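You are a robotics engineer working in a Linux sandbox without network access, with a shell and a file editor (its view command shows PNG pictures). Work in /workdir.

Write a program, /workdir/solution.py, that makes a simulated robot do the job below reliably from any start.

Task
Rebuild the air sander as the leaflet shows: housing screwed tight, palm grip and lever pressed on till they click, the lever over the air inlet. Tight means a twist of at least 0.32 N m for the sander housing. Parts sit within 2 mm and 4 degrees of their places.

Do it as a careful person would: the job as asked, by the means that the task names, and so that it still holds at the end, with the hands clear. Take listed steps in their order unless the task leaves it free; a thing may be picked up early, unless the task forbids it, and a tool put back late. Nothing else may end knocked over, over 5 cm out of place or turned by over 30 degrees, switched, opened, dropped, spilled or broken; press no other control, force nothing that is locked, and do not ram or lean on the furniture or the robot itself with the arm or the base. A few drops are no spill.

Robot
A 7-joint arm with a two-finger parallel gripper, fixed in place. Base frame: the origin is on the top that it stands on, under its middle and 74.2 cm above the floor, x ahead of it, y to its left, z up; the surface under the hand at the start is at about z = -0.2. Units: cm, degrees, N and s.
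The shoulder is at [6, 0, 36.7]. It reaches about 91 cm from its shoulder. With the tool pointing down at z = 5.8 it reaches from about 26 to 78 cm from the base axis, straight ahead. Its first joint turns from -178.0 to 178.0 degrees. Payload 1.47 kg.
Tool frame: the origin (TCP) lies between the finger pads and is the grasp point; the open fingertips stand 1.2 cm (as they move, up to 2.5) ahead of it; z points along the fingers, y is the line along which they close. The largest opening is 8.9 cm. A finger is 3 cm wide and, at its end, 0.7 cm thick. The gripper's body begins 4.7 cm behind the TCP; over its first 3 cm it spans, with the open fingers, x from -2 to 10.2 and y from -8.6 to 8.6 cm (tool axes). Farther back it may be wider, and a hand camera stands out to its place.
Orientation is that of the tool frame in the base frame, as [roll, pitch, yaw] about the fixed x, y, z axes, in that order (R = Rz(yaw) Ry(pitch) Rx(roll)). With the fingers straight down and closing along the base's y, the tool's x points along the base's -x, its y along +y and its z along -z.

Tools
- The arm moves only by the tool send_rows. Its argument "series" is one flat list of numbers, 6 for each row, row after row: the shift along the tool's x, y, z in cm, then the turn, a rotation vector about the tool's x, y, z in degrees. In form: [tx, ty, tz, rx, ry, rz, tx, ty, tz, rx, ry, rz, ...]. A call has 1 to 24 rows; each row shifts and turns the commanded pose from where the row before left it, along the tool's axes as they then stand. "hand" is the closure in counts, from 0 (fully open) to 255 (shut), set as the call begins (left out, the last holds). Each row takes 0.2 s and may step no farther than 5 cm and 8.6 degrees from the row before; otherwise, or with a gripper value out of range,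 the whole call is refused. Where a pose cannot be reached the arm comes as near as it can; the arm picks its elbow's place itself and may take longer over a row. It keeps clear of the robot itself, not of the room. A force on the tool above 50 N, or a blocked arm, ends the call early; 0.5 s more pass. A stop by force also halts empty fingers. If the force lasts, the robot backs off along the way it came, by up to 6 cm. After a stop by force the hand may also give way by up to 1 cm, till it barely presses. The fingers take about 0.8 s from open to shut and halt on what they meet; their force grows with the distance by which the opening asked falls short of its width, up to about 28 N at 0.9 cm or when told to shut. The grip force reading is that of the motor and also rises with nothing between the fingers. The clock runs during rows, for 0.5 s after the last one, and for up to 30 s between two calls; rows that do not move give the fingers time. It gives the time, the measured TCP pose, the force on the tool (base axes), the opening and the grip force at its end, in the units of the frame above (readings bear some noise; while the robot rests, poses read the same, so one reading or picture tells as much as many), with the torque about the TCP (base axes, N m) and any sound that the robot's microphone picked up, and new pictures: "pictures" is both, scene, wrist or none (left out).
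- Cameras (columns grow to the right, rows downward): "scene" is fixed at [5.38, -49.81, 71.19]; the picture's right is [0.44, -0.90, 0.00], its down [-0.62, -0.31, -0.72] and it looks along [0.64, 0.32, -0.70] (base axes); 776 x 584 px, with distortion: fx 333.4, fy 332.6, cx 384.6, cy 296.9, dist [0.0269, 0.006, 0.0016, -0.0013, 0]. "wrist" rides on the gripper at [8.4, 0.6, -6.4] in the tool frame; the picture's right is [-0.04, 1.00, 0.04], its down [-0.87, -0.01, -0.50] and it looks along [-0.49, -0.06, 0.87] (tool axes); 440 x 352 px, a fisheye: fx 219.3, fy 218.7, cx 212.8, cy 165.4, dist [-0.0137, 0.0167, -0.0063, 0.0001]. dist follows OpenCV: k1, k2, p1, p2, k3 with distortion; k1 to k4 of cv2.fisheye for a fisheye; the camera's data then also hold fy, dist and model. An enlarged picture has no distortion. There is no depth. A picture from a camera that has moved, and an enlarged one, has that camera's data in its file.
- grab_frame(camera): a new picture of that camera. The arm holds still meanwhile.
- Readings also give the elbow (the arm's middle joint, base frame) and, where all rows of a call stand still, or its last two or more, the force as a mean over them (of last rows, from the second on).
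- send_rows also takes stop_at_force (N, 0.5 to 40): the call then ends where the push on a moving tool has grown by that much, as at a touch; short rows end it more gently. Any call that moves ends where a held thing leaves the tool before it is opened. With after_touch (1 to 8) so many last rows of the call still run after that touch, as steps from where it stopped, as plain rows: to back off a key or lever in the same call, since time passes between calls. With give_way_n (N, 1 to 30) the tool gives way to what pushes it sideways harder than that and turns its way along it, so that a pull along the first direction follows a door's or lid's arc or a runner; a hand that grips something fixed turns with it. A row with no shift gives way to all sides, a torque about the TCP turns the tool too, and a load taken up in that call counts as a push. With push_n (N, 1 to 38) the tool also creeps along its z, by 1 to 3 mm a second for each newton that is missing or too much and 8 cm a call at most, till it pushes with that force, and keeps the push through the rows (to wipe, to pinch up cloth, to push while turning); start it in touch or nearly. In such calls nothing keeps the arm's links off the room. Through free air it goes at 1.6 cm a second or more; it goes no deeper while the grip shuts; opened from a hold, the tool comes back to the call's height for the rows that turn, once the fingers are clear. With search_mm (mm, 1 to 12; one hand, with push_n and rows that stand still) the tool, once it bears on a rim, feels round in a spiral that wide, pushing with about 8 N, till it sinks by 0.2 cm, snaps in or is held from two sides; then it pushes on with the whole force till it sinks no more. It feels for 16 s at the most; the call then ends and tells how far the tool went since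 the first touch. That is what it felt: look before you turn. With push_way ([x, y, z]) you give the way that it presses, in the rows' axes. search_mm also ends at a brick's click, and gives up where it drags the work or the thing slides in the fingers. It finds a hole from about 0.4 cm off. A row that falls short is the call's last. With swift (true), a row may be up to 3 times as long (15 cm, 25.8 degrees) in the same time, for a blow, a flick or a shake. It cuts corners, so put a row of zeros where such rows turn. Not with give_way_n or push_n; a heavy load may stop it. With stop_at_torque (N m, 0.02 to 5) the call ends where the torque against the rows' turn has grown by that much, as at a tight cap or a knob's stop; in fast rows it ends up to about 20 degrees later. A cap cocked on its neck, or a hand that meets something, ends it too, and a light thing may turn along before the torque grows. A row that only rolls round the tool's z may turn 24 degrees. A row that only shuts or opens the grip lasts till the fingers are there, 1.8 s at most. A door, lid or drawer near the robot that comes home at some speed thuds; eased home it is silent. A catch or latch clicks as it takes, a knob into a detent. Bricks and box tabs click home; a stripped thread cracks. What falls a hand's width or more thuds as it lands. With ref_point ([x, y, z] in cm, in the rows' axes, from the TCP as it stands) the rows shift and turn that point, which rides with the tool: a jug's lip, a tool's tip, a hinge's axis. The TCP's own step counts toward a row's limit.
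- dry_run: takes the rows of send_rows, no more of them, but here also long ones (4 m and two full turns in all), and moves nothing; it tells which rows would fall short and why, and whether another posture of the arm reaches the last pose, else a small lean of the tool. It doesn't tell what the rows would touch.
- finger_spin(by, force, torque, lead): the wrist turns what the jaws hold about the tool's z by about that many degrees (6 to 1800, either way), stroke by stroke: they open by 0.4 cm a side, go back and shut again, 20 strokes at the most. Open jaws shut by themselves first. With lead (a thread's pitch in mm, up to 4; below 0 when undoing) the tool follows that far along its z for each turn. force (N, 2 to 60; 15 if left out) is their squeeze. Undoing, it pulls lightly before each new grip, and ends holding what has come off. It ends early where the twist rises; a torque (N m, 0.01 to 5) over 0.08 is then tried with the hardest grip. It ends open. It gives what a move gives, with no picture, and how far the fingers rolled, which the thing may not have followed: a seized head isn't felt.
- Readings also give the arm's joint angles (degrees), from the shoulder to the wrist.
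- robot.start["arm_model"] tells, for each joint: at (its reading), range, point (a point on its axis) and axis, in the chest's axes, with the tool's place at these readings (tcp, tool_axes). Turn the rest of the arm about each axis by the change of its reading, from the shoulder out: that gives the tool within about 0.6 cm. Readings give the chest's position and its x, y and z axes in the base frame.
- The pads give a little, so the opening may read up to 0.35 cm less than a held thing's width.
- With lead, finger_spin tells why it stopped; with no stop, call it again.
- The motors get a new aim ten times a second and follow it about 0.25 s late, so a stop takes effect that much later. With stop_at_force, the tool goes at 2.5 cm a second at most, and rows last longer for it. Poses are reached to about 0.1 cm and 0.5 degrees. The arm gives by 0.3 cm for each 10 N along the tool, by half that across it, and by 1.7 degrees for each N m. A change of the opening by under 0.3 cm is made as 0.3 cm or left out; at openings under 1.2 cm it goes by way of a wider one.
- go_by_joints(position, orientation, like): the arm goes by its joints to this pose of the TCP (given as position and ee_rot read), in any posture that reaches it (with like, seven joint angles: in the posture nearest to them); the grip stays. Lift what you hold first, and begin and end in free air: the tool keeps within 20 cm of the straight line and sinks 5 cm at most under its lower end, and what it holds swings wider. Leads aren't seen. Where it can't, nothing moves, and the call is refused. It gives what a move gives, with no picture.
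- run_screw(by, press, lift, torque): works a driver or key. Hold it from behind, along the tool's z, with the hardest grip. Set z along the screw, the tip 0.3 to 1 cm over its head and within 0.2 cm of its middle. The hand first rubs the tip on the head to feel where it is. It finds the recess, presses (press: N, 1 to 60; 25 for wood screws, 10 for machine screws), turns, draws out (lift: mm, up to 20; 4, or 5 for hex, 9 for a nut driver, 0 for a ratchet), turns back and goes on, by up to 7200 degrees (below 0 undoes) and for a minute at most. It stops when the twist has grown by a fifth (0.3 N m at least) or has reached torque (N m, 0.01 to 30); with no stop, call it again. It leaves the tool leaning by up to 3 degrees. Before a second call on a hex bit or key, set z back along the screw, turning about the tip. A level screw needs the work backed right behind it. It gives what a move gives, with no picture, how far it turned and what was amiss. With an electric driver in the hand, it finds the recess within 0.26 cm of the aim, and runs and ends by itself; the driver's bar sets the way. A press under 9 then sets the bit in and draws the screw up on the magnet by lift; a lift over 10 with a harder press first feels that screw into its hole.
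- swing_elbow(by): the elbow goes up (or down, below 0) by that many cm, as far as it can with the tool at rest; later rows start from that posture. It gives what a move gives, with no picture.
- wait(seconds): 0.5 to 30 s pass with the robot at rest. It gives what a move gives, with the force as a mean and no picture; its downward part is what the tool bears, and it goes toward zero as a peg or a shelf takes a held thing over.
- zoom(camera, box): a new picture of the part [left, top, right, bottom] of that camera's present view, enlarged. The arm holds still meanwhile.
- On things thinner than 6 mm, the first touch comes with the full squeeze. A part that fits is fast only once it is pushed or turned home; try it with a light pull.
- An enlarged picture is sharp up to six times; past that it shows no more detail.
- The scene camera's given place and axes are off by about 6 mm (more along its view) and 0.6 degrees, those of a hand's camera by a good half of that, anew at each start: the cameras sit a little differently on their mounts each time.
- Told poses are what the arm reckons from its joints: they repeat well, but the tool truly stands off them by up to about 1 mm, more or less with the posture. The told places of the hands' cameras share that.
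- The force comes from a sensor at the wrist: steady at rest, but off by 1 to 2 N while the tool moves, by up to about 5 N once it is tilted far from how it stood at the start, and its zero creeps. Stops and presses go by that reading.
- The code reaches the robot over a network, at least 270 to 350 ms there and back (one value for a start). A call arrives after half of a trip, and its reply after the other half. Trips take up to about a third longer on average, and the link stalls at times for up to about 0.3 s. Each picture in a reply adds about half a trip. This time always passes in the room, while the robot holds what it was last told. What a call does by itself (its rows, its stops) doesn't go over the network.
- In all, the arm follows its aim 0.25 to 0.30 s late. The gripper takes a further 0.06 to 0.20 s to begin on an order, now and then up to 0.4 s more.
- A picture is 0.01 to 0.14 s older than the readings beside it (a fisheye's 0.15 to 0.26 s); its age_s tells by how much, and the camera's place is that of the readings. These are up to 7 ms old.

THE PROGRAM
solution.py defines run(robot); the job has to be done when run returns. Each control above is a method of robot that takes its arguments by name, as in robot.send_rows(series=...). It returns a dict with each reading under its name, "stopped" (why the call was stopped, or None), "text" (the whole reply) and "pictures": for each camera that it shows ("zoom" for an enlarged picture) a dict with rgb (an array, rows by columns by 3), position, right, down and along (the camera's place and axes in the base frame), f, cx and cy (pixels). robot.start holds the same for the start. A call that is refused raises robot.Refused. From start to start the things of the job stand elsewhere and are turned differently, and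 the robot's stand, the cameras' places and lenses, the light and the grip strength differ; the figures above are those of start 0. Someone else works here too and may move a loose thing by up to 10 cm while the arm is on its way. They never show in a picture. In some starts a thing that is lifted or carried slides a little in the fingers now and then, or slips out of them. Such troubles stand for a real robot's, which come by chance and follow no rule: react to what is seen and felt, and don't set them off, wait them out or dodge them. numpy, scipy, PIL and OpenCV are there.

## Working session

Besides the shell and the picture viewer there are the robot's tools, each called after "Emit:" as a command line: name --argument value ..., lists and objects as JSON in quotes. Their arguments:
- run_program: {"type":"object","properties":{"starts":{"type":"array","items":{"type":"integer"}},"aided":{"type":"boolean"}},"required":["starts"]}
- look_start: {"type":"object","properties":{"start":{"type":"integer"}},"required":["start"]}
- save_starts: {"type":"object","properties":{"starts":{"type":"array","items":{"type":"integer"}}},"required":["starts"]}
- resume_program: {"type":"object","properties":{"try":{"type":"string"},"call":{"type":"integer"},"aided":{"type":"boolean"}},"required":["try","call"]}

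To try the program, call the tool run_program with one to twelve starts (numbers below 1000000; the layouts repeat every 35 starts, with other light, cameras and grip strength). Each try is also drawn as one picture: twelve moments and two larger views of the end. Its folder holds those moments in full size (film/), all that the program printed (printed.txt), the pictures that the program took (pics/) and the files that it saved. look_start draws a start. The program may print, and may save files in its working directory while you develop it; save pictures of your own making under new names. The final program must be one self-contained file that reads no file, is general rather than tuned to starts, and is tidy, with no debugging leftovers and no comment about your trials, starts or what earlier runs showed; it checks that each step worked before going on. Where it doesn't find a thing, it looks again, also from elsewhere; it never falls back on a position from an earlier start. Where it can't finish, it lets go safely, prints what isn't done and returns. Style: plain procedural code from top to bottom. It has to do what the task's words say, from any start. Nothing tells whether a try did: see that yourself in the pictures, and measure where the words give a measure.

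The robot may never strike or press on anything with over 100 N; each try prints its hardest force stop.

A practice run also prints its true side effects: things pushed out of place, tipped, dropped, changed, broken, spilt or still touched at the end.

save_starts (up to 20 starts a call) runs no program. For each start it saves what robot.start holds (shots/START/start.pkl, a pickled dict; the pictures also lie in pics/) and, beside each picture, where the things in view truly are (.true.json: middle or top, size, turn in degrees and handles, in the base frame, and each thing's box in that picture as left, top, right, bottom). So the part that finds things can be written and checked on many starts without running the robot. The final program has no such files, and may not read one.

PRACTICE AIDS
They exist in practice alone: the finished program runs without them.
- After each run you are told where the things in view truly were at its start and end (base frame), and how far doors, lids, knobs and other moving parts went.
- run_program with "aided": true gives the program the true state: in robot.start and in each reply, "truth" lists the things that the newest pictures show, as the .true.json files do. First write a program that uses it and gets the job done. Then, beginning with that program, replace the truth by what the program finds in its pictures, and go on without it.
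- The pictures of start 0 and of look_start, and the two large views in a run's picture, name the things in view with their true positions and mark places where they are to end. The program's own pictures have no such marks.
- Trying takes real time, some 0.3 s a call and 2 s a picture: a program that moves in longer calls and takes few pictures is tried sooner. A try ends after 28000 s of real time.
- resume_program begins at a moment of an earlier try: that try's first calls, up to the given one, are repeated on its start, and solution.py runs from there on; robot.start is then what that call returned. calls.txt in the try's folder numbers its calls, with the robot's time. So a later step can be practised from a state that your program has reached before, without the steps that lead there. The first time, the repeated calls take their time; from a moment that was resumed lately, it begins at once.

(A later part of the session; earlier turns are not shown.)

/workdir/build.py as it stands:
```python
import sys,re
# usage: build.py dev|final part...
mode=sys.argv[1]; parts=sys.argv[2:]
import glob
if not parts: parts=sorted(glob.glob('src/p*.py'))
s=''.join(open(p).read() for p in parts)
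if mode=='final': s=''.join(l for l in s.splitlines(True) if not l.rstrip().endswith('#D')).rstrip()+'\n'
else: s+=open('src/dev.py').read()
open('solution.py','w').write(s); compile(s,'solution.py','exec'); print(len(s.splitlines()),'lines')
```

```bash
cd /workdir && ls && wc -l src/*.py && cat src/p0_head.py src/p6_job.py
```

```text
build.py
dev
ed.py
last.sh
lg.sh
pics
runs
s.sh
sheet.py
shots
solution.py
src
start0
v
   49 src/dev.py
   81 src/p0_head.py
  289 src/p1_arm.py
  245 src/p2_cam.py
  172 src/p3_room.py
  358 src/p4_parts.py
  288 src/p5_handle.py
  425 src/p6_job.py
   28 src/x_collect.py
   64 src/x_drop.py
    7 src/x_house.py
   22 src/x_slip.py
    7 src/x_vanes.py
 2035 total
"""Rebuilds the air sander on its fixture.

Lengths are in cm and angles in degrees. A pose is a 4 x 4 matrix in the base
frame. A part's own frame has its origin in the middle of its underside, with z
up. Part sizes are nominal; their common scale is measured on the fixture.
"""
from collections import namedtuple
from itertools import product

import cv2
import numpy as np
from numpy.linalg import inv, norm
from scipy import ndimage
from scipy.optimize import least_squares
from scipy.spatial import ConvexHull
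from scipy.spatial.transform import Rotation

# A bar has half its length along x, and half its width as its radius; a round part has no length.
# The face is what shows in the part's colour from above, as rings and boxes.
Part = namedtuple("Part", "length radius height colour face")
PARTS = {
    "large bearing": Part(0, 1.206, 0.844, "blue", [(0.69, 1.0)]),
    "lower plate": Part(0, 2.32, 1.48, "steel", [(0.51, 2.32)]),
    "rotor": Part(0, 1.527, 1.82, "black", [(0, 1.53)]),
    "cylinder": Part(0, 2.09, 1.86, "grey", [(1.78, 2.05)]),
    "vane": Part(0.398, 0.144, 1.786, "brown", [(-0.4, 0.4, -0.15, 0.15)]),
    "holder": Part(7.42, 2.04, 1.015, "warm", [(-7.42, 7.42, -2.04, 2.04)]),
    "upper plate": Part(0, 2.32, 1.2, "warm", [(0.51, 2.32)]),
    "small bearing": Part(0, 1.02, 0.844, "red", [(0.68, 0.82)]),
    "housing": Part(0, 2.698, 7.56, "orange", None),
    "palm grip": Part(0, 2.69, 1.2, "black", [(0.79, 2.69)]),
    "lever": Part(3.5, 0.74, 0.97, "steel", [(-3.4, 3.4, -0.7, 0.7)]),
}

# Heights of a part's underside over the table: where it meets the work, below which it has
# entered, and at home. Then how far up the part the fingertips hold it, and their opening to press.
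Seat = namedtuple("Seat", "meets entered home hold astride")
SEATS = {
    "large bearing": Seat(8.69, 8.58, 4.06, 0.15, 1.3),
    "lower plate": Seat(7.6, 7.4, 4.06, 0.3, 3.7),
    "rotor": Seat(8.69, 8.2, 5.28, 0.7, 1.3),
    "cylinder": Seat(7.12, 5.42, 5.28, 0.7, 3.2),
    "vane": Seat(7.12, 6.7, 5.28, 1.06, 1.3),
    "upper plate": Seat(8.69, 7.7, 6.88, 0.3, 2.4),
    "small bearing": Seat(8.69, 8.58, 7.64, 0.15, 1.3),
    "housing": Seat(8.69, 6.3, 3.35, 3.6, 0),
    "palm grip": Seat(10.9, 9.9, 9.12, 0.3, 2.4),
    "lever": Seat(10.9, 10.7, 10.38, 0.2, 0),
}

ONE_WAY_UP = ("lower plate", "upper plate", "palm grip", "lever")
SHAFT_TOP = 8.69
SOCKET = -1.5  # along the lever, whose thin end is at +x
VANE_PITCH = 2.79  # in the holder
VANE_PLAY = 8  # degrees round the shaft that take a vane across its slot and square it
TOUCH, FIRM_PUSH = -5, 38  # N that end a press; any touch exceeds the first
TIGHT, AMPLY_TIGHT = 0.32, 0.44  # N m

# Where a part that catches is tried next, along and across the fingers' width.
FEELING = [(0, 0), (0.09, 0), (-0.09, 0), (0, 0.08), (0, -0.08)]

# Colour steps across an edge, from outside to inside.
ANY, DARK, LIGHT, SLOT = (0, 0, 0), (-1, -1, -1), (1, 1, 1), (0, -1, -1)
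BLUE, RED, WARM, GREY = (-0.7, 0, 0.7), (0.8, -0.5, -0.3), (1, -0.7, -0.3), (1, -1.6, 1)

TABLE_TONES, WOOD_REDNESS = (-0.3, -0.2, 4.9), 0.18  # rough values, till these have been seen
TILTS = (0, 10, -10, 20, -20, 30, -30, 40, 45, 50, 60)  # of the hand, to reach a part
EDGE_DOUBT = 2.0  # pixels

WORK = ("work", "shaft")  # the blocks that the hand may close in on
WIDEST = 8.88
HOVER = 4.5
SURVEY_DISTANCE = 46
LOOK_DISTANCE = 30
ROOM_HEIGHT = 30  # nothing on the table is taken to be taller
ROOM_CELL = 1.0

arm = {}    # the robot, its last readings and the commanded pose
world = {}  # everything that has been measured


# ---------------------------------------------------------------- putting parts on the work

def sink_to(point, height, step, force):
    """Lowers the tool till a point of its frame is at a nominal height, or till it touches."""
    way = (height - height_of(carried(arm["pose"], point))) * world["scale"]
    rise(way, step, stop_at_force=force)
    return height_of(carried(arm["pose"], point))


def line_up(point, target):
    """Brings a point of the tool's frame down to a target, taking out the arm's lag on the way."""
    for height, gain in ((0.9, 1), (0.45, 0.7), (0, 0.7)):
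        miss = target + [0, 0, height] - carried(arm["pose"], point)
        if not slide(miss * [gain, gain, 1], 0.5, stop_at_force=5):
            break
    log("lined up", 10 * (target - carried(arm["pose"], point)))  #D


def check_hold(name, held):
    """Measures how the part sits between the fingers. None if it does not sit fit to be put in."""
    pose = levelled(arm["pose"] @ shift(0, -key_point(name, held)[1], 0) @ held)
    if name in ("vane", "housing"):  # they go in deep enough for a slide not to matter
        return inv(arm["pose"]) @ pose
    found, now = measure(name, [part_view(name, pose)], [pose], (0.1, 0.1, 0.05, 0.5, 0.5, 10))
    log("in hand", name, found, "d", np.round(10 * (inv(arm["pose"]) @ (now - pose))[:3, 3], 1), "axis",  #D
        np.degrees((inv(arm["pose"]) @ now)[:2, 2]).round(1), _err(name, now))  #D
    return inv(arm["pose"]) @ now if found > (0.25 if name == "lever" else 0.42) and lean(now) < 4 else None


def insert(name, held, home):
    """Lowers the held part onto the work and feels around if it catches. True if it went in."""
    seat, key = SEATS[name], key_point(name, held)
    target = np.r_[key_point(name, home)[:2], on_shaft(seat.meets + 0.3)[2, 3]]
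    for aside in FEELING:
        line_up(key, target + arm["aim"][:3, :2] @ aside)
        height = sink_to(key, seat.entered - 0.25, 0.2, 4)
        if height > seat.entered and name != "vane" and holding(width_of(name)):
            send(np.zeros((2, 6)), push_n=8, search_mm=4)
            log("EV feel", round(height, 2))  #D
            height = height_of(carried(arm["pose"], key))
        if height < seat.entered:
            height = sink_to(key, seat.home - 0.1, 0.25, 7 if "bearing" in name else 3)
        log("insert", name, height, aside)  #D
        if height < seat.entered or not holding(width_of(name)):
            return holding(width_of(name))
        if not lift_to(target[2] + key[2] + 1.3):
            return True
    return False


def bed_vane(held, home, last):
    """Takes the held vane to the root of its slot.

    The last one also squares the others. They keep their direction while the rotor turns, till they
    jam askew in their slots; so it turns the rotor that far, and back by their play.
    """
    free, key = arm["force"], key_point("vane", held)
    slide(0.1 * home[:3, 0] + [0, 0, 0.06], 0.06)
    slide(0.025 * (arm["force"] - free) * [1, 1, 0])
    if last:
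        way, shaft = np.copysign(1, arm["joints"][6]), carried(inv(arm["pose"]), world["foot"]) * [1, 1, 0]
        send([[0, 0, 0, 0, 0, -2 * way]] * 7, ref_point=shaft.tolist())
        goal = carried(arm["pose"] @ shift(*shaft) @ spin("z", VANE_PLAY * way), key - shaft)
        send([[0, 0, 0, 0, 0, way]] * 5, ref_point=shaft.tolist())
        arm["aim"] = arm["pose"]
        for _ in range(5):
            miss = (goal - carried(arm["pose"], key)) * [1, 1, 0]
            if norm(miss) > 0.02:
                slide(0.7 * miss)
            log("bed", way * wrap(direction(carried(arm["pose"], key) - world["foot"]) - direction(goal - world["foot"])), way)  #D


def bring(name, poses, homes):
    """Takes a part from one of its poses to one of its homes, and lets go there.

    True if it went in, False if not, and None if there is no upright grasp for it.
    """
    plan = plan_transfer(name, poses, homes)
    if plan is None:
        return None
    pose, grasp, home, tool = plan
    held = pick_up(name, pose, grasp, opening_for(width_of(name)))
    if held is None:
        return False
    hover = above(tool, (max(SEATS[name].meets, SHAFT_TOP) - SEATS[name].home) * world["scale"] + 2)
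    arrived = travel(hover)
    sits = check_hold(name, held) if arrived and holding(width_of(name)) else None
    done = sits is not None and insert(name, sits, home)
    world["fallen"].add(name)
    if done:
        if name == "vane":
            bed_vane(sits, home, last=len(homes) == 1)
        let_go(0.6 if name == "vane" else 1.0)
        world["parts"][name] = home
    if arrived:
        lift_to(hover[2, 3])
    if not dropped(name):
        log("EV aside")  #D
        set_down(name, held, free_places(name, levelled(pose)))
    return done


def advance(name, homes):
    """Finds a part and puts it on the work, or first makes it handy.

    True if it is in, False if not yet, and None if nothing more can be done.
    """
    pose = locate(name)
    if pose is None:
        return None
    if on_work(name, pose):
        log("EV onwork")  #D
        return True
    done = bring(name, [pose], homes) if lean(pose) < 3 and height_of(pose[:3, 3]) < 0.3 else None
    if done is not None:
        return done
    shifted = tip_up(name, pose) if lean(pose) > 45 else move_part(name, pose, free_places(name, pose))
    return False if shifted else None


def put_on(name, homes):
    for attempt in range(14):
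        done = advance(name, homes)
        if done is not False:
            break
        if attempt > 1:
            world["fallen"].add(name)
    world["loose"].discard(name)
    world["blocks"].pop(name, None)
    return bool(done)


def clicked():
    return "snap" in arm["heard"] or "click" in arm["heard"]


def press(name, force, heading=None):
    """Pushes a part with the fingertips till it clicks, or bears that force at home.

    Gives by how much its top then stands proud.
    """
    seat = SEATS[name]
    top, tip = seat.home + PARTS[name].height, [0, 0, fingertip(seat.astride)]
    start = on_shaft(max(top + 0.6, SHAFT_TOP + 0.9))
    heading = bearing(world["foot"]) if heading is None else heading
    if not travel(above(start, tip[2] + 1.3) @ pointing_down(heading), WORK):
        return np.inf
    set_opening(seat.astride)
    line_up(tip, start[:3, 3])
    unloaded = arm["aim"]
    proud = sink_to(tip, top - 0.6, 0.25, 3) - top
    for _ in range(32):
        log("press", name, proud, arm["force"])  #D
        if proud > 0.12:
            force = np.clip(arm["force"][2] + 5, force, FIRM_PUSH)
        if clicked() or proud < -0.4 or arm["force"][2] > force:
            break
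        if not slide([*0.015 * arm["force"][:2], -0.3], 0.15):
            force = TOUCH  # it has borne more than enough
        proud = height_of(carried(arm["pose"], tip)) - top
    slide([*(unloaded - arm["aim"])[:2, 3], (arm["pose"] - arm["aim"])[2, 3] + 0.2], 0.5)
    rise(unloaded[2, 3] + 1.5 - arm["aim"][2, 3], 1)
    return proud


def turn_part(name, height, enough):
    """Grips a part on the work, turns it by half a turn or till it has that twist, and lets go.

    Gives the greatest twist felt, or None if the hand did not get there.
    """
    hover = above(working_grasps(name, on_shaft(height))[0], 2.8)
    hover[:3, :3] = pointing_down(bearing(world["foot"]) + 90)[:3, :3]
    set_opening(opening_for(width_of(name)))
    if not travel(hover, WORK) or not slide((above(hover, -2.8) - arm["pose"])[:3, 3], 0.5, stop_at_force=8):
        rise(3)
        return None
    idle = arm["twist"]
    send(np.zeros((3, 6)), hand=255)
    tightening = send([[0, 0, 0, 0, 0, 7.5]] * 24, push_n=4, stop_at_torque=0.15)["stopped"]
    twist = arm["twist"] - idle
    for _ in range(18):
        if not (tightening or twist > 0.12) or abs(twist) >= enough:
            break
        send([[0, 0, 0, 0, 0, 2], np.zeros(6)])
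        twist = max(twist, arm["twist"] - idle)
    turned = (heading_of(hover) - heading_of(arm["pose"]) + 20) % 360 - 20
    log("stroke", turned, twist, tightening)  #D
    let_go()
    rise(2.8)
    send([[0, 0, 0, 0, 0, -turned / 12]] * 12)
    return twist


def fit_part(name, homes, force, heading=None):
    """Puts a part on the work and makes sure by touch that it is home."""
    arm["heard"] = ""
    for _ in range(3):
        if not put_on(name, homes):
            return False
        proud = press(name, force, heading)
        if proud > 0.2:
            proud = press(name, FIRM_PUSH, heading)
        log("RESULT", name, proud, arm["heard"])  #D
        if proud > -0.4:
            return proud < 0.2
    return False


def fit_disc(name, force, headings=range(0, 360, 10)):
    """Puts a round part of the motor on the shaft."""
    done = fit_part(name, [on_shaft(SEATS[name].home, heading) for heading in headings], force)
    block_work(2.4, SEATS[name].home + PARTS[name].height)
    return done


def slid_out(view, slot):
    """How far the vane in a slot stands from its root."""
    warmth = sample(view, carried(slot, table_grid([1.1, 0, 1.79], 0.7, 0.02)[20:-20])) @ WARM
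    return 0.02 * ndimage.center_of_mass(ramp(warmth / warmth.max(), 0.5, 0.8))[1] - 0.7


def rotor_slots():
    """The directions of the rotor's empty slots, and how far at most a vane has slid outward.

    None if the rotor cannot be made out. A vane that lies across a slot does not fill it.
    """
    rotor, turns = on_shaft(SEATS["rotor"].home), np.arange(0, 360, 72)
    if not look_down_on(middle_of("rotor", rotor), 18):
        return None, 0
    view = part_view("rotor", rotor)
    found, rotor = measure("rotor", [view], variants(rotor, range(0, 72, 6)),
                           (0.05, 0.05, 0.003, 0.05, 0.05, 20), (7, 4, 3, 2))
    slots = sized(np.array(variants(rotor, turns)))
    middle, *beside = tones(np.mean([[sample(view, carried(slot, table_grid([*point, 1.79], 0.1, 0.05)))
                                      for slot in slots]
                                     for point in ((1.25, 0), (1.12, -0.38), (1.12, 0.38))], (2, 3)))[0]
    filled = (middle > 0.25) & (np.max(beside, 0) < 0.25)
    slid = max((slid_out(view, slot) for slot in slots[filled]), default=0)
    log("slots", found, heading_of(rotor), 10 * (rotor - on_shaft(5.28))[:3, 3], middle, np.max(beside), slid)  #D
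    return heading_of(rotor) + turns[~filled] if found > 0.45 else None, slid


def seat_vanes(slid):
    """Turns the cylinder, if need be, till its narrow side has pushed every vane back into its slot."""
    for _ in range(4):
        if slid > 0.17:
            log("EV cam")  #D
            turn_part("cylinder", SEATS["cylinder"].home, 0)
            slid = rotor_slots()[1]
    return slid < 0.22


def standing_vanes(holder):
    """The poses of the vanes in the holder. From above, each is a stripe redder than the wood beside it."""
    poses = []
    for along in np.arange(-2, 3) * VANE_PITCH:
        patch = carried(sized(holder), table_grid([along, 0, 2.08], 0.7, 0.05)[10:19])
        red, _, light = tones(sample(world["steep view"], patch).mean(0))
        tone, world["wood"] = red + 0.3 * light, red.min()
        if (tone[8:-8] - np.maximum(tone[:-16], tone[16:])).max() > 0.07:
            pocket = carried(sized(holder), [along, 0, 0.29])
            poses.append(shift(*pocket) @ spin("z", heading_of(holder) + 90))
    log("vanes", len(poses))  #D
    return poses


def fit_vanes():
    """Fills the rotor's five slots. A vane that has left the holder is tried first."""
    world["loose"].discard("vane")
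    for _ in range(40):
        slots, slid = rotor_slots()
        if slots is None or not len(slots):
            world["blocks"].pop("vanes", None)
            return slots is not None and seat_vanes(slid)
        homes = [on_shaft(SEATS["vane"].home, slot + 180) @ shift(-1.16 * world["scale"], 0, 0)
                 for slot in slots]
        holder = locate("holder")
        poses = [] if holder is None else standing_vanes(holder)
        world["blocks"]["vanes"] = [block_at(pose, 0.4, 0.15, 0, 2.1) for pose in poses]
        stray = len(poses) < len(slots) and (arm["misses"] < 4 or not poses)
        if stray and advance("vane", homes) is not None:
            continue
        if not poses:
            return False
        if bring("vane", poses, homes) is None:
            world.setdefault("holder's place", holder)
            ends = [[inv(holder) @ working_grasps("vane", pose @ spin("z", turn))[0] for turn in (0, 180)]
                    for pose in (poses[0], poses[-1])]
            if not move_part("holder", holder, free_places("holder", holder), ends):
                return False
    return False


def return_holder():
    """Puts the holder back if it had to be moved into reach."""
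    place = world.get("holder's place")
    nearby = np.vstack([[0, 0, 0], *(circle(radius, 0, count=8)[:, :3] for radius in (1.5, 3))])
    for attempt in range(0 if place is None else 4):
        pose = locate("holder")
        if pose is None:
            return False
        askew = wrap(heading_of(pose) - heading_of(place), 180 if attempt else 360)
        if norm((pose - place)[:3, 3]) < 3.6 and abs(askew) < 20:
            return True
        places = [shift(*point) @ spin("z", heading_of(pose) - askew) for point in place[:3, 3] + nearby]
        move_part("holder", pose, np.array(places), insist=attempt < 2)
    return place is None


def find_inlet():
    """Notes the direction of the fitted housing's inlet. False if it cannot be made out."""
    housing = on_shaft(SEATS["housing"].home)
    for apart in (0, 8):
        look_down_on(middle_of("housing", housing), 26, apart)
        view = part_view("housing", housing)
        ring = carried(sized(housing), circle(3.4, 4.8, count=360)[None, :, :3])
        rough = ndimage.gaussian_filter1d(tones(sample(view, ring))[0][0], 9, mode="wrap").argmax()
        found, pose = measure("housing", [view], [housing @ spin("z", rough)],
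                              (0.05, 0.05, 0.01, 0.1, 0.1, 5), (6, 4, 2))
        log("inlet", found, rough, heading_of(pose), _err("housing", pose))  #D
        if found > 0.35:
            world["inlet"] = heading_of(pose)
            block_work(2.75, SEATS["lever"].home)
            world["blocks"]["work"].append(block_at(sized(pose) @ shift(4.3, 0, 0), 1.6, 0.9, 0, 8.8))
            return True
    return False


def screw_housing():
    """Puts the housing over the motor and turns it till it is tight and down."""
    if not put_on("housing", [on_shaft(SEATS["housing"].home, turn) for turn in range(0, 360, 2)]):
        return False
    block_work(6, 11.5)
    for stroke in range(14):
        twist = turn_part("housing", max(3.85 - 0.075 * stroke, SEATS["housing"].home), AMPLY_TIGHT)
        if twist is None or twist > TIGHT:
            break
    rise(5)
    proud = press("housing", TOUCH)
    log("RESULT housing", proud, twist)  #D
    return twist is not None and twist > TIGHT and abs(proud) < 0.2 and find_inlet()


def fit_palm_grip():
    homes = [on_shaft(SEATS["palm grip"].home, heading) for heading in range(0, 360, 10)]
    return fit_part("palm grip", homes, FIRM_PUSH) and clicked()


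def fit_lever():
    """Presses the lever on with its thin end over the inlet."""
    home = on_shaft(SEATS["lever"].home, world["inlet"]) @ shift(-SOCKET * world["scale"], 0, 0)
    outward = bearing(world["foot"])
    return fit_part("lever", [home], FIRM_PUSH, outward + wrap(world["inlet"] - outward, 180)) and clicked()


# ---------------------------------------------------------------- the job

def get_ready(robot):
    """Finds and measures the fixture, the parts and what stands around them."""
    start = robot.start
    arm.update(robot=robot, model=start["arm_model"], chest=start["chest position"], heard="", load=[],
               misses=0)
    arm["shoulder"] = np.add(arm["chest"], arm["model"]["point"][0])
    note(start)
    arm["lens"] = as_view(start["pictures"]["wrist"])
    arm.update(aim=arm["pose"], camera=inv(arm["pose"]) @ arm["lens"]["told"])
    stand = [(0, 4, 0, 14.3, 17.3, 0, 10), (*arm["shoulder"][:2], 0, 0, 0, 6.5, 43)]
    world.clear()
    world.update(mount=np.eye(4), table=0.0, scale=1.05, blocks={"stand": stand}, parts={},
                 loose=set(PARTS), fallen={"vane"}, green=TABLE_TONES, wood=WOOD_REDNESS)
    rise(max(0, 42 - arm["aim"][2, 3]), 4)
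    slide(carried(spin("z", bearing(arm["aim"][:3, 3])), [max(0, 42 - reach(arm["aim"][:3, 3])), 0, 0]), 4)
    world["foot"] = find_fixture(start["pictures"]["scene"])
    if world["foot"] is None:
        return False
    wide, close = survey(world["foot"])
    block_work(4, 10)
    map_room(wide)
    if not measure_fixture(world["foot"]) or not touch_shaft():
        return False
    block_work(2.4, SEATS["large bearing"].home)
    block_plate(close[-1][0])
    take_stock(close)
    map_room(wide)
    return True


def run(robot):
    arm["tag"] = "finding"  #D
    if not get_ready(robot):
        print("Nothing is done: the fixture could not be found and measured.")
        return
    steps = {
        "large bearing": lambda: fit_disc("large bearing", 15),
        "lower end plate": lambda: fit_disc("lower plate", TOUCH),
        "rotor": lambda: fit_disc("rotor", TOUCH, bearing(world["foot"]) + np.arange(36, 360, 72)),
        "cylinder": lambda: fit_disc("cylinder", TOUCH),
        "vanes": fit_vanes,
        "upper end plate": lambda: fit_disc("upper plate", TOUCH),
        "small bearing": lambda: fit_disc("small bearing", 15),
        "housing": screw_housing,
        "palm grip": fit_palm_grip,
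        "lever": fit_lever,
    }
    left = list(steps)
    try:
        for name, step in steps.items():
            log("=====", name); arm["tag"] = name  #D
            if not step():
                break
            left.remove(name)
        log("===== end"); arm["tag"] = "end"  #D
        if not return_holder():
            left.append("putting the vane holder back")
    except robot.Refused as refusal:
        print("The robot refused a call:", refusal)
        if arm["load"]:
            rise(-hand_height(arm["pose"], arm["width"]), 0.5, stop_at_force=3)
        let_go()
        rise(HOVER)
    look_down_on(world["foot"], SURVEY_DISTANCE)
    print("Not done: " + ", ".join(left) if left else "The sander is rebuilt.")
    _final()  #D
```

```bash
cd /workdir && python3 build.py final && awk 'length>110' solution.py | wc -l && wc -l solution.py && cp solution.py /tmp/final2.py && python3 -c "import ast;ast.parse(open('solution.py').read())" && cat s.sh dev/t33.py dev/t68.py
```

```text
1815 lines
0
1815 solution.py
#!/bin/bash
python3 dev/sum.py $1 | sed -E 's/ =-?0\.0[0-9]//g; s/The sander is rebuilt\./OK/; s/  snap//g; s/  thud SLIPstopped://g'
exec(open('dev/off.py').read())
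Y=[]
for d in sorted(sum([glob.glob(f'runs/{p}_*' if '_' not in p else f'runs/{p}') for p in sys.argv[1:]],[])):
    L,w,a=pickle.load(open(d+'/log.pkl','rb')); V=[v for v in L if any(f[1]=='rotor_slots' for f in v.get('fits',[]))]
    if not V or not V[-1]['truth']: continue
    T=V[-1]['truth']; r=[t for t in T if t['name']=='slotted rotor'][0]
    o=[]
    for t in T:
        e=np.subtract(t['centre'],r['centre'])
        if t['name']=='rotor vane' and norm(e)<2:
            y=wrap(t['yaw']-r['yaw'],36); Y.append(y); o.append('%.2f/%+d/%d'%(norm(e[:2])/w['scale'],y,min(t['tilt'],180-t['tilt'])))
    print(d[-3:],'%.2f'%w['scale'],*o)
print(np.unique(np.abs(Y),return_counts=True))
exec(open('dev/off.py').read())
def lie(view, slot):
    warmth = sample(view, carried(slot, table_grid([1.1, 0, 1.79], 0.7, 0.02)[20:-20])) @ WARM
    m = cv2.moments(ramp(warmth / warmth.max(), 0.5, 0.8))
    return 0.02*m['m10']/m['m00']-0.7, np.degrees(np.arctan2(2*m['mu11'],m['mu20']-m['mu02']))/2
R=[]
for d in sorted(sum([glob.glob(f'runs/{p}_*') for p in sys.argv[1:]],[])):
    try: L,w,a=pickle.load(open(d+'/log.pkl','rb'))
    except Exception: continue
    world.update(w); arm.update(a)
    for p in [v for v in L if any(f[1]=='rotor_slots' for f in v.get('fits',[])) and v['truth']][-2:]:
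        v=as_view(dict(p,rgb=cv2.imdecode(p['jpg'],1))); P=p['fits'][0][4]
        r=[t for t in v['truth'] if t['name']=='slotted rotor'][0]
        for t in v['truth']:
            e=np.subtract(t['centre'],r['centre'])
            if t['name']=='rotor vane' and norm(e)<1.6 and abs(e[2])<.15:
                k=round(wrap(direction(e)-heading_of(P))/72)
                R.append([int(d[-3:]),wrap(t['yaw']-r['yaw'],36),lie(v,sized(P@spin('z',72*k)))[1],wrap(heading_of(P)-r['yaw'],36)])
R=np.array(R); e=R[:,2]-R[:,1]; print(len(R),e.mean(),e.std(),np.percentile(abs(e),[50,90,99,100]),R[:,3].mean(),R[:,3].std(),(e+R[:,3]).std())
print(R[abs(R[:,1])>=4][:,:3].round(1).tolist())
```

Emit:
run_program --starts '[395,396,397,398,399,400,401,402,403,404,405,406]'

```text
start 395: the program ran to its end; ended at 1537 s after 865 calls; force stops 0; side effects: none; picture: runs/050_start395/film.png
truly, at the start (base frame, cm): large bearing middle [39.1, 57.3, 0.3], turned -28.0 degrees; lower end plate middle [44.6, 69.2, 0.6], turned -168.0 degrees; slotted rotor middle [26.5, 18.6, 0.8], turned 126.0 degrees; motor cylinder middle [66.4, 54.9, 0.8], turned -154.0 degrees; rotor vane middle [18.1, 33.7, 1.2], turned -32.0 degrees; rotor vane middle [19.7, 36.3, 1.2], turned 147.0 degrees; rotor vane middle [21.4, 38.8, 1.2], turned -32.0 degrees; rotor vane middle [23.0, 41.4, 1.2], turned -32.0 degrees; rotor vane middle [24.6, 44.0, 1.2], turned 146.0 degrees; upper end plate middle [49.7, 36.7, 0.5], turned -83.0 degrees; small bearing middle [22.8, 24.3, 0.3], turned 150.0 degrees; sander housing middle [68.4, 37.4, 2.1], turned -70.0 degrees; palm grip middle [48.5, 51.0, 0.5], turned -174.0 degrees; throttle lever middle [47.6, 57.7, 0.4], turned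 14.0 degrees; vane holder middle [21.4, 38.8, 0.4], turned 58.0 degrees
truly, at the end (base frame, cm): sander housing middle [38.8, 41.1, 7.7], turned -91.0 degrees; palm grip middle [38.8, 42.8, 10.5], turned 179.0 degrees; throttle lever middle [38.8, 41.2, 11.7], turned -92.0 degrees; leaflet middle [15.4, 54.9, 13.1], turned 49.0 degrees; vane holder middle [21.4, 38.8, 0.4], turned 58.0 degrees
The sander is rebuilt.

start 396: the program ran to its end; ended at 1319 s after 742 calls; force stops 0; side effects: none; picture: runs/050_start396/film.png
truly, at the start (base frame, cm): large bearing middle [34.5, 38.0, -0.2], turned -74.0 degrees; lower end plate middle [28.2, 44.7, 0.1], turned 28.0 degrees; slotted rotor middle [34.7, 26.2, 0.3], turned 104.0 degrees; motor cylinder middle [35.1, 18.7, 0.3], turned 87.0 degrees; rotor vane middle [21.8, 22.1, 0.6], turned 142.0 degrees; upper end plate middle [55.8, 15.4, 0.0], turned 40.0 degrees; small bearing middle [59.1, 40.2, -0.2], turned -8.0 degrees; sander housing middle [45.8, 56.9, 1.4], turned 60.0 degrees; palm grip middle [44.9, 22.6, 0.0], turned 60.0 degrees; throttle lever middle [56.1, 44.2, -0.1], turned 58.0 degrees; vane holder middle [25.3, 26.4, -0.1], turned 51.0 degrees
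truly, at the end (base frame, cm): sander housing middle [43.4, 32.6, 6.5], turned -28.0 degrees; palm grip middle [41.9, 33.4, 9.1], turned 71.0 degrees; throttle lever middle [43.2, 32.7, 10.3], turned -28.0 degrees; vane holder middle [25.3, 26.4, -0.1], turned 51.0 degrees
The sander is rebuilt.

start 397: the program ran to its end; ended at 1544 s after 910 calls; force stops 0; side effects: none; picture: runs/050_start397/film.png
truly, at the start (base frame, cm): large bearing middle [55.5, 48.0, -0.5], turned -79.0 degrees; lower end plate middle [53.8, 20.4, -0.2], turned -96.0 degrees; slotted rotor middle [25.4, 3.7, 0.0], turned -127.0 degrees; motor cylinder middle [43.7, 41.3, 0.0], turned 119.0 degrees; rotor vane middle [20.9, 13.1, 0.4], turned -19.0 degrees; rotor vane middle [21.5, 15.9, 0.4], turned 168.0 degrees; rotor vane middle [22.1, 18.8, 0.4], turned 171.0 degrees; rotor vane middle [22.8, 21.6, 0.4], turned 161.0 degrees; rotor vane middle [23.4, 24.4, 0.4], turned 171.0 degrees; upper end plate middle [58.6, 30.7, -0.3], turned -67.0 degrees; small bearing middle [48.8, 45.0, -0.5], turned 108.0 degrees; sander housing middle [47.8, 11.6, 1.2], turned -80.0 degrees; palm grip middle [79.7, 30.8, -0.3], turned -155.0 degrees; throttle lever middle [65.3, 42.3, -0.4], turned 29.0 degrees; leaflet middle [25.3, 47.0, 11.5], turned 42.0 degrees; vane holder middle [22.1, 18.8, -0.4], turned 78.0 degrees
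truly, at the end (base frame, cm): sander housing middle [46.9, 28.8, 6.5], turned 52.0 degrees; palm grip middle [45.9, 27.4, 9.1], turned -135.0 degrees; throttle lever middle [46.8, 28.7, 10.3], turned 52.0 degrees; leaflet middle [25.3, 47.0, 11.5], turned 42.0 degrees; vane holder middle [22.7, 17.4, -0.4], turned 78.0 degrees
The sander is rebuilt.

start 398: the program ran to its end; ended at 1408 s after 812 calls; force stops 0; side effects: none; picture: runs/050_start398/film.png
truly, at the start (base frame, cm): large bearing middle [30.2, 37.6, 0.0], turned -53.0 degrees; lower end plate middle [42.3, 28.2, 0.3], turned -138.0 degrees; slotted rotor middle [56.4, 64.0, 0.5], turned 146.0 degrees; motor cylinder middle [47.8, 44.2, 0.5], turned 64.0 degrees; upper end plate middle [53.5, 52.0, 0.2], turned 116.0 degrees; small bearing middle [23.0, 49.4, 0.0], turned 57.0 degrees; sander housing middle [31.0, 65.2, 1.6], turned -161.0 degrees; palm grip middle [41.9, 17.2, 0.2], turned 59.0 degrees; throttle lever middle [36.4, 37.9, 0.1], turned -107.0 degrees; vane holder middle [11.9, 45.0, 0.1], turned 74.0 degrees; leaflet middle [7.3, 69.2, 13.8], turned 52.0 degrees; tool oil bottle middle [-28.8, 39.2, 10.4], turned 72.0 degrees
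truly, at the end (base frame, cm): sander housing middle [34.6, 47.1, 6.7], turned -90.0 degrees; palm grip middle [34.6, 48.8, 9.3], turned 96.0 degrees; throttle lever middle [34.6, 47.3, 10.4], turned -90.0 degrees; vane holder middle [11.9, 45.0, 0.1], turned 74.0 degrees; leaflet middle [7.3, 69.2, 13.8], turned 52.0 degrees
The sander is rebuilt.

start 399: the program ran to its end; ended at 956 s after 523 calls; force stops 0; side effects: none; picture: runs/050_start399/film.png
truly, at the start (base frame, cm): large bearing middle [52.1, 46.9, 0.2], turned 91.0 degrees; lower end plate middle [13.2, 42.5, 0.6], turned -179.0 degrees; slotted rotor middle [28.2, 56.9, 0.7], turned -141.0 degrees; motor cylinder middle [44.7, 54.6, 0.7], turned -79.0 degrees; rotor vane middle [13.9, 23.0, 1.1], turned -23.0 degrees; rotor vane middle [15.0, 25.5, 1.1], turned -23.0 degrees; rotor vane middle [16.1, 28.1, 1.1], turned -25.0 degrees; rotor vane middle [17.2, 30.7, 1.1], turned -30.0 degrees; rotor vane middle [18.3, 33.3, 1.1], turned 161.0 degrees; upper end plate middle [52.1, 67.6, 0.4], turned -164.0 degrees; small bearing middle [25.6, 15.8, 0.2], turned -45.0 degrees; sander housing middle [41.2, 23.9, 1.8], turned -142.0 degrees; palm grip middle [20.1, 11.1, 0.4], turned 56.0 degrees; throttle lever middle [50.0, 38.5, 0.3], turned 107.0 degrees; vane holder middle [16.1, 28.1, 0.3], turned 67.0 degrees; leaflet middle [9.0, 67.9, 13.7], turned 47.0 degrees
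truly, at the end (base frame, cm): lower end plate middle [33.3, 43.6, 4.7], turned 165.0 degrees; slotted rotor middle [33.3, 43.5, 6.0], turned -105.0 degrees; motor cylinder middle [33.3, 43.5, 6.1], turned -76.0 degrees; upper end plate middle [52.1, 67.6, 0.4], turned -164.0 degrees; small bearing middle [25.6, 15.8, 0.2], turned -45.0 degrees; sander housing middle [41.2, 23.9, 1.8], turned -142.0 degrees; palm grip middle [20.1, 11.1, 0.4], turned 56.0 degrees; throttle lever middle [50.0, 38.5, 0.3], turned 107.0 degrees; vane holder middle [18.9, 29.3, 0.3], turned 67.0 degrees
Not done: vanes, upper end plate, small bearing, housing, palm grip, lever

start 400: the program ran to its end; ended at 1355 s after 806 calls; force stops 0; side effects: none; picture: runs/050_start400/film.png
truly, at the start (base frame, cm): large bearing middle [38.5, 24.7, 0.4], turned -99.0 degrees; lower end plate middle [49.0, 15.1, 0.7], turned -54.0 degrees; slotted rotor middle [75.1, 21.8, 0.9], turned 137.0 degrees; motor cylinder middle [48.7, 45.8, 0.9], turned -28.0 degrees; rotor vane middle [29.7, 9.2, 1.2], turned -15.0 degrees; rotor vane middle [30.1, 12.0, 1.2], turned -9.0 degrees; rotor vane middle [30.6, 14.8, 1.2], turned 175.0 degrees; rotor vane middle [31.0, 17.5, 1.2], turned 177.0 degrees; rotor vane middle [31.5, 20.3, 1.2], turned -14.0 degrees; upper end plate middle [63.0, 33.0, 0.6], turned -102.0 degrees; small bearing middle [42.2, 19.8, 0.4], turned 138.0 degrees; sander housing middle [40.8, 52.8, 2.0], turned 129.0 degrees; palm grip middle [30.2, 40.8, 0.6], turned -179.0 degrees; throttle lever middle [58.6, 58.6, 0.4], turned 53.0 degrees; vane holder middle [30.6, 14.8, 0.5], turned 81.0 degrees
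truly, at the end (base frame, cm): sander housing middle [45.0, 34.4, 7.2], turned 135.0 degrees; palm grip middle [46.2, 33.2, 9.8], turned 159.0 degrees; throttle lever middle [45.1, 34.3, 10.9], turned 135.0 degrees; vane holder middle [30.6, 14.7, 0.5], turned 81.0 degrees
The sander is rebuilt.

start 401: the program ran to its end; ended at 1375 s after 802 calls; force stops 0; side effects: none; picture: runs/050_start401/film.png
truly, at the start (base frame, cm): large bearing middle [27.8, 35.4, -0.4], turned -55.0 degrees; lower end plate middle [38.9, 9.3, -0.1], turned -174.0 degrees; slotted rotor middle [31.6, 8.2, 0.1], turned -141.0 degrees; motor cylinder middle [17.2, 36.6, 0.1], turned -47.0 degrees; rotor vane middle [21.5, 11.6, 0.4], turned -52.0 degrees; rotor vane middle [23.8, 13.4, 0.4], turned -49.0 degrees; upper end plate middle [49.4, 21.0, -0.3], turned 161.0 degrees; small bearing middle [34.8, 51.4, -0.4], turned 148.0 degrees; sander housing middle [40.3, 25.7, 1.3], turned 82.0 degrees; palm grip middle [43.5, 52.9, -0.3], turned 120.0 degrees; throttle lever middle [50.3, 38.4, -0.4], turned 74.0 degrees; vane holder middle [26.1, 15.2, -0.4], turned 38.0 degrees
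truly, at the end (base frame, cm): sander housing middle [35.5, 34.0, 6.6], turned 175.0 degrees; palm grip middle [37.2, 33.8, 9.3], turned 113.0 degrees; throttle lever middle [35.7, 34.0, 10.5], turned 175.0 degrees; vane holder middle [26.2, 15.3, -0.3], turned 38.0 degrees; leaflet middle [11.9, 56.3, 11.7], turned 45.0 degrees
The sander is rebuilt.

start 402: the program ran to its end; ended at 1471 s after 826 calls; force stops 0; side effects: none; picture: runs/050_start402/film.png
truly, at the start (base frame, cm): large bearing middle [34.0, 21.0, 0.4], turned 173.0 degrees; lower end plate middle [58.1, 52.4, 0.7], turned 49.0 degrees; slotted rotor middle [36.6, 44.1, 0.9], turned 150.0 degrees; motor cylinder middle [39.0, 24.2, 0.9], turned -96.0 degrees; rotor vane middle [67.0, 46.1, 1.2], turned 151.0 degrees; rotor vane middle [65.6, 43.6, 1.2], turned -24.0 degrees; rotor vane middle [64.3, 41.1, 1.2], turned 151.0 degrees; upper end plate middle [55.1, 21.2, 0.5], turned 163.0 degrees; small bearing middle [52.0, 39.8, 0.4], turned 44.0 degrees; sander housing middle [20.3, 11.0, 2.0], turned -127.0 degrees; palm grip middle [42.6, 49.8, 0.5], turned -146.0 degrees; throttle lever middle [50.2, 8.8, 0.4], turned -86.0 degrees
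truly, at the end (base frame, cm): sander housing middle [47.4, 31.1, 7.3], turned 154.0 degrees; palm grip middle [48.9, 30.4, 9.9], turned -157.0 degrees; throttle lever middle [47.5, 31.1, 11.1], turned 154.0 degrees; leaflet middle [66.5, 5.6, 13.1], turned -126.0 degrees; vane holder middle [64.3, 41.1, 0.4], turned -119.0 degrees
The sander is rebuilt.

start 403: the program ran to its end; ended at 1449 s after 839 calls; force stops 0; side effects: none; picture: runs/050_start403/film.png
truly, at the start (base frame, cm): large bearing middle [54.4, 16.7, -0.3], turned 142.0 degrees; lower end plate middle [30.4, 40.8, 0.1], turned 43.0 degrees; slotted rotor middle [51.5, 27.2, 0.3], turned 135.0 degrees; motor cylinder middle [26.6, 53.2, 0.3], turned 53.0 degrees; rotor vane middle [17.4, 23.1, 0.7], turned 7.0 degrees; rotor vane middle [17.0, 26.2, 0.7], turned 7.0 degrees; rotor vane middle [16.7, 29.2, 0.7], turned 7.0 degrees; rotor vane middle [16.3, 32.2, 0.7], turned 7.0 degrees; rotor vane middle [16.0, 35.3, 0.7], turned 3.0 degrees; upper end plate middle [34.4, 10.1, -0.1], turned 109.0 degrees; small bearing middle [52.0, 39.4, -0.3], turned 97.0 degrees; sander housing middle [49.8, 61.6, 1.5], turned 42.0 degrees; palm grip middle [40.1, 48.5, -0.1], turned 18.0 degrees; throttle lever middle [59.9, 51.2, -0.2], turned 54.0 degrees; leaflet middle [12.0, 60.5, 11.7], turned 43.0 degrees; vane holder middle [16.7, 29.2, -0.2], turned 97.0 degrees
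truly, at the end (base frame, cm): sander housing middle [40.4, 39.5, 7.1], turned 146.0 degrees; palm grip middle [41.9, 38.5, 10.0], turned -45.0 degrees; throttle lever middle [40.6, 39.4, 11.2], turned 146.0 degrees; vane holder middle [18.0, 29.7, -0.2], turned 97.0 degrees
The sander is rebuilt.

start 404: the program ran to its end; ended at 1662 s after 951 calls; force stops 0; side effects: none; picture: runs/050_start404/film.png
truly, at the start (base frame, cm): large bearing middle [56.4, 28.5, 0.1], turned -16.0 degrees; lower end plate middle [51.1, 21.1, 0.5], turned 84.0 degrees; slotted rotor middle [16.3, 29.8, 0.6], turned -62.0 degrees; motor cylinder middle [33.7, 33.2, 0.7], turned -93.0 degrees; rotor vane middle [21.3, 11.0, 1.0], turned -78.0 degrees; rotor vane middle [24.2, 11.6, 1.0], turned -78.0 degrees; rotor vane middle [27.2, 12.2, 1.0], turned -78.0 degrees; rotor vane middle [30.1, 12.8, 1.0], turned 98.0 degrees; upper end plate middle [24.2, 22.8, 0.3], turned 134.0 degrees; small bearing middle [27.5, 38.8, 0.1], turned 86.0 degrees; sander housing middle [51.8, 45.1, 1.9], turned 63.0 degrees; palm grip middle [72.6, 45.7, 0.3], turned -57.0 degrees; throttle lever middle [61.9, 49.6, 0.2], turned 37.0 degrees; vane holder middle [27.2, 12.2, 0.2], turned 12.0 degrees; leaflet middle [19.3, 56.8, 12.5], turned 32.0 degrees
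truly, at the end (base frame, cm): sander housing middle [44.5, 29.3, 7.4], turned -69.0 degrees; palm grip middle [43.9, 31.0, 10.2], turned -48.0 degrees; throttle lever middle [44.4, 29.5, 11.4], turned -69.0 degrees; vane holder middle [27.2, 12.2, 0.2], turned 11.0 degrees; leaflet middle [19.3, 56.8, 12.5], turned 32.0 degrees
The sander is rebuilt.

start 405: the program ran to its end; ended at 1422 s after 849 calls; force stops 1, the hardest at 50 N; side effects: none; picture: runs/050_start405/film.png
truly, at the start (base frame, cm): large bearing middle [55.8, 39.5, -0.3], turned -160.0 degrees; lower end plate middle [52.5, 24.4, 0.0], turned -115.0 degrees; slotted rotor middle [26.3, 10.9, 0.2], turned -160.0 degrees; motor cylinder middle [63.4, 37.3, 0.2], turned 46.0 degrees; rotor vane middle [17.8, 20.5, 0.6], turned -36.0 degrees; rotor vane middle [19.5, 22.9, 0.6], turned -36.0 degrees; rotor vane middle [21.2, 25.2, 0.6], turned -36.0 degrees; rotor vane middle [22.9, 27.5, 0.6], turned 137.0 degrees; rotor vane middle [24.7, 29.9, 0.6], turned -36.0 degrees; upper end plate middle [57.1, 12.2, -0.1], turned -121.0 degrees; small bearing middle [65.5, 51.6, -0.3], turned -90.0 degrees; sander housing middle [41.7, 46.2, 1.4], turned -90.0 degrees; palm grip middle [39.7, 16.0, -0.1], turned -64.0 degrees; throttle lever middle [58.2, 51.2, -0.2], turned 7.0 degrees
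truly, at the end (base frame, cm): sander housing middle [41.7, 32.6, 6.7], turned 65.0 degrees; palm grip middle [41.0, 31.1, 9.4], turned -41.0 degrees; throttle lever middle [41.6, 32.5, 10.6], turned 65.0 degrees; vane holder middle [22.5, 25.8, -0.2], turned 54.0 degrees; leaflet middle [12.0, 43.2, 13.4], turned 45.0 degrees
The sander is rebuilt.

start 406: the program ran to its end; ended at 1404 s after 819 calls; force stops 0; side effects: none; picture: runs/050_start406/film.png
truly, at the start (base frame, cm): large bearing middle [46.9, 48.2, 0.1], turned -6.0 degrees; lower end plate middle [25.9, 26.8, 0.5], turned 9.0 degrees; slotted rotor middle [67.8, 44.1, 0.7], turned 27.0 degrees; motor cylinder middle [58.3, 41.1, 0.7], turned -129.0 degrees; rotor vane middle [70.3, 34.8, 1.1], turned -3.0 degrees; rotor vane middle [69.8, 31.9, 1.1], turned 171.0 degrees; rotor vane middle [69.4, 28.9, 1.1], turned 171.0 degrees; rotor vane middle [68.9, 25.9, 1.1], turned 171.0 degrees; rotor vane middle [68.4, 22.9, 1.1], turned 171.0 degrees; upper end plate middle [43.1, 2.0, 0.3], turned 13.0 degrees; small bearing middle [34.0, 31.3, 0.1], turned -61.0 degrees; sander housing middle [59.3, 9.2, 1.9], turned -72.0 degrees; palm grip middle [34.8, 10.7, 0.3], turned 152.0 degrees; throttle lever middle [23.0, 8.6, 0.2], turned -135.0 degrees
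truly, at the end (base frame, cm): sander housing middle [45.0, 19.4, 7.5], turned -144.0 degrees; palm grip middle [46.4, 20.4, 10.3], turned -174.0 degrees; throttle lever middle [45.1, 19.5, 11.5], turned -144.0 degrees
The sander is rebuilt.
```

```bash
cd /workdir && ls runs/050_start399 runs/050_start399/pics | head -150 && tail -90 runs/050_start399/calls.txt | cut -c1-200
```

```text
runs/050_start399:
calls.txt
film
film.png
pics
printed.txt
solution.py

runs/050_start399/pics:
000_scene.json
000_scene.png
000_wrist.json
000_wrist.png
006_wrist.json
006_wrist.png
010_wrist.json
010_wrist.png
015_wrist.json
015_wrist.png
016_zoom.json
016_zoom.png
020_wrist.json
020_wrist.png
021_zoom.json
021_zoom.png
026_wrist.json
026_wrist.png
027_zoom.json
027_zoom.png
035_wrist.json
035_wrist.png
036_zoom.json
036_zoom.png
044_wrist.json
044_wrist.png
045_zoom.json
045_zoom.png
050_wrist.json
050_wrist.png
051_zoom.json
051_zoom.png
055_wrist.json
055_wrist.png
056_zoom.json
056_zoom.png
060_zoom.json
060_zoom.png
064_zoom.json
064_zoom.png
067_zoom.json
067_zoom.png
072_zoom.json
072_zoom.png
075_zoom.json
075_zoom.png
079_zoom.json
079_zoom.png
082_zoom.json
082_zoom.png
086_zoom.json
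086_zoom.png
098_zoom.json
098_zoom.png
099_zoom.json
099_zoom.png
103_zoom.json
103_zoom.png
109_zoom.json
109_zoom.png
119_zoom.json
119_zoom.png
166_zoom.json
166_zoom.png
167_zoom.json
167_zoom.png
171_zoom.json
171_zoom.png
175_zoom.json
175_zoom.png
185_zoom.json
185_zoom.png
208_zoom.json
208_zoom.png
209_zoom.json
209_zoom.png
212_zoom.json
212_zoom.png
218_zoom.json
218_zoom.png
227_zoom.json
227_zoom.png
249_zoom.json
249_zoom.png
250_zoom.json
250_zoom.png
254_zoom.json
254_zoom.png
259_zoom.json
259_zoom.png
270_zoom.json
270_zoom.png
292_zoom.json
292_zoom.png
295_zoom.json
295_zoom.png
296_zoom.json
296_zoom.png
299_zoom.json
299_zoom.png
303_zoom.json
303_zoom.png
325_zoom.json
325_zoom.png
328_zoom.json
328_zoom.png
329_zoom.json
329_zoom.png
332_zoom.json
332_zoom.png
337_zoom.json
337_zoom.png
359_zoom.json
359_zoom.png
362_zoom.json
362_zoom.png
363_zoom.json
363_zoom.png
366_zoom.json
366_zoom.png
371_zoom.json
371_zoom.png
394_zoom.json
394_zoom.png
397_zoom.json
397_zoom.png
398_zoom.json
398_zoom.png
401_zoom.json
401_zoom.png
406_zoom.json
406_zoom.png
423_zoom.json
423_zoom.png
426_zoom.json
426_zoom.png
427_zoom.json
427_zoom.png
430_zoom.json
430_zoom.png
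434_zoom.json
434 760.1 s send_rows
435 762.0 s send_rows
436 763.2 s send_rows
437 764.4 s send_rows
438 766.2 s send_rows
439 767.7 s send_rows
440 770.2 s send_rows
441 772.4 s send_rows
442 775.0 s go_by_joints
443 777.5 s go_by_joints
444 779.0 s wait
445 779.4 s zoom
446 781.4 s send_rows
447 784.4 s go_by_joints
448 786.6 s send_rows
449 788.6 s send_rows
450 796.7 s send_rows
451 799.0 s send_rows
452 800.5 s send_rows
453 803.9 s send_rows
454 805.7 s send_rows
455 808.6 s go_by_joints
456 810.1 s wait
457 810.5 s zoom
458 812.5 s send_rows
459 815.4 s go_by_joints
460 817.5 s send_rows
461 819.5 s send_rows
462 825.6 s send_rows
463 828.0 s send_rows
464 829.3 s send_rows
465 832.9 s send_rows
466 834.6 s send_rows
467 837.5 s go_by_joints
468 838.9 s wait
469 839.3 s zoom
470 841.5 s send_rows
471 844.4 s go_by_joints
472 846.5 s send_rows
473 848.6 s send_rows
474 855.1 s send_rows
475 857.1 s send_rows
476 858.7 s send_rows
477 862.0 s send_rows
478 864.0 s send_rows
479 867.0 s go_by_joints
480 868.4 s wait
481 868.7 s zoom
482 870.9 s send_rows
483 873.8 s go_by_joints
484 876.0 s send_rows
485 878.0 s send_rows
486 885.4 s send_rows
487 888.1 s send_rows
488 889.6 s send_rows
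489 892.9 s send_rows
490 894.6 s send_rows
491 897.6 s go_by_joints
492 899.0 s wait
493 899.3 s zoom
494 902.6 s go_by_joints
495 903.9 s wait
496 904.4 s zoom
497 905.7 s zoom
498 908.7 s go_by_joints
499 910.2 s wait
500 910.6 s zoom
501 912.8 s send_rows
502 914.8 s go_by_joints
503 916.2 s wait
504 916.6 s zoom
505 918.0 s send_rows
506 920.8 s send_rows
507 923.2 s send_rows
508 924.8 s send_rows
509 927.2 s send_rows
510 928.9 s go_by_joints
511 932.5 s send_rows
512 935.0 s send_rows
513 936.9 s send_rows
514 938.9 s send_rows
515 940.5 s send_rows
516 944.2 s go_by_joints
517 945.6 s wait
518 945.9 s zoom
519 947.2 s zoom
520 951.1 s go_by_joints
521 952.5 s wait
522 952.9 s zoom
523 955.5 s go_by_joints
```

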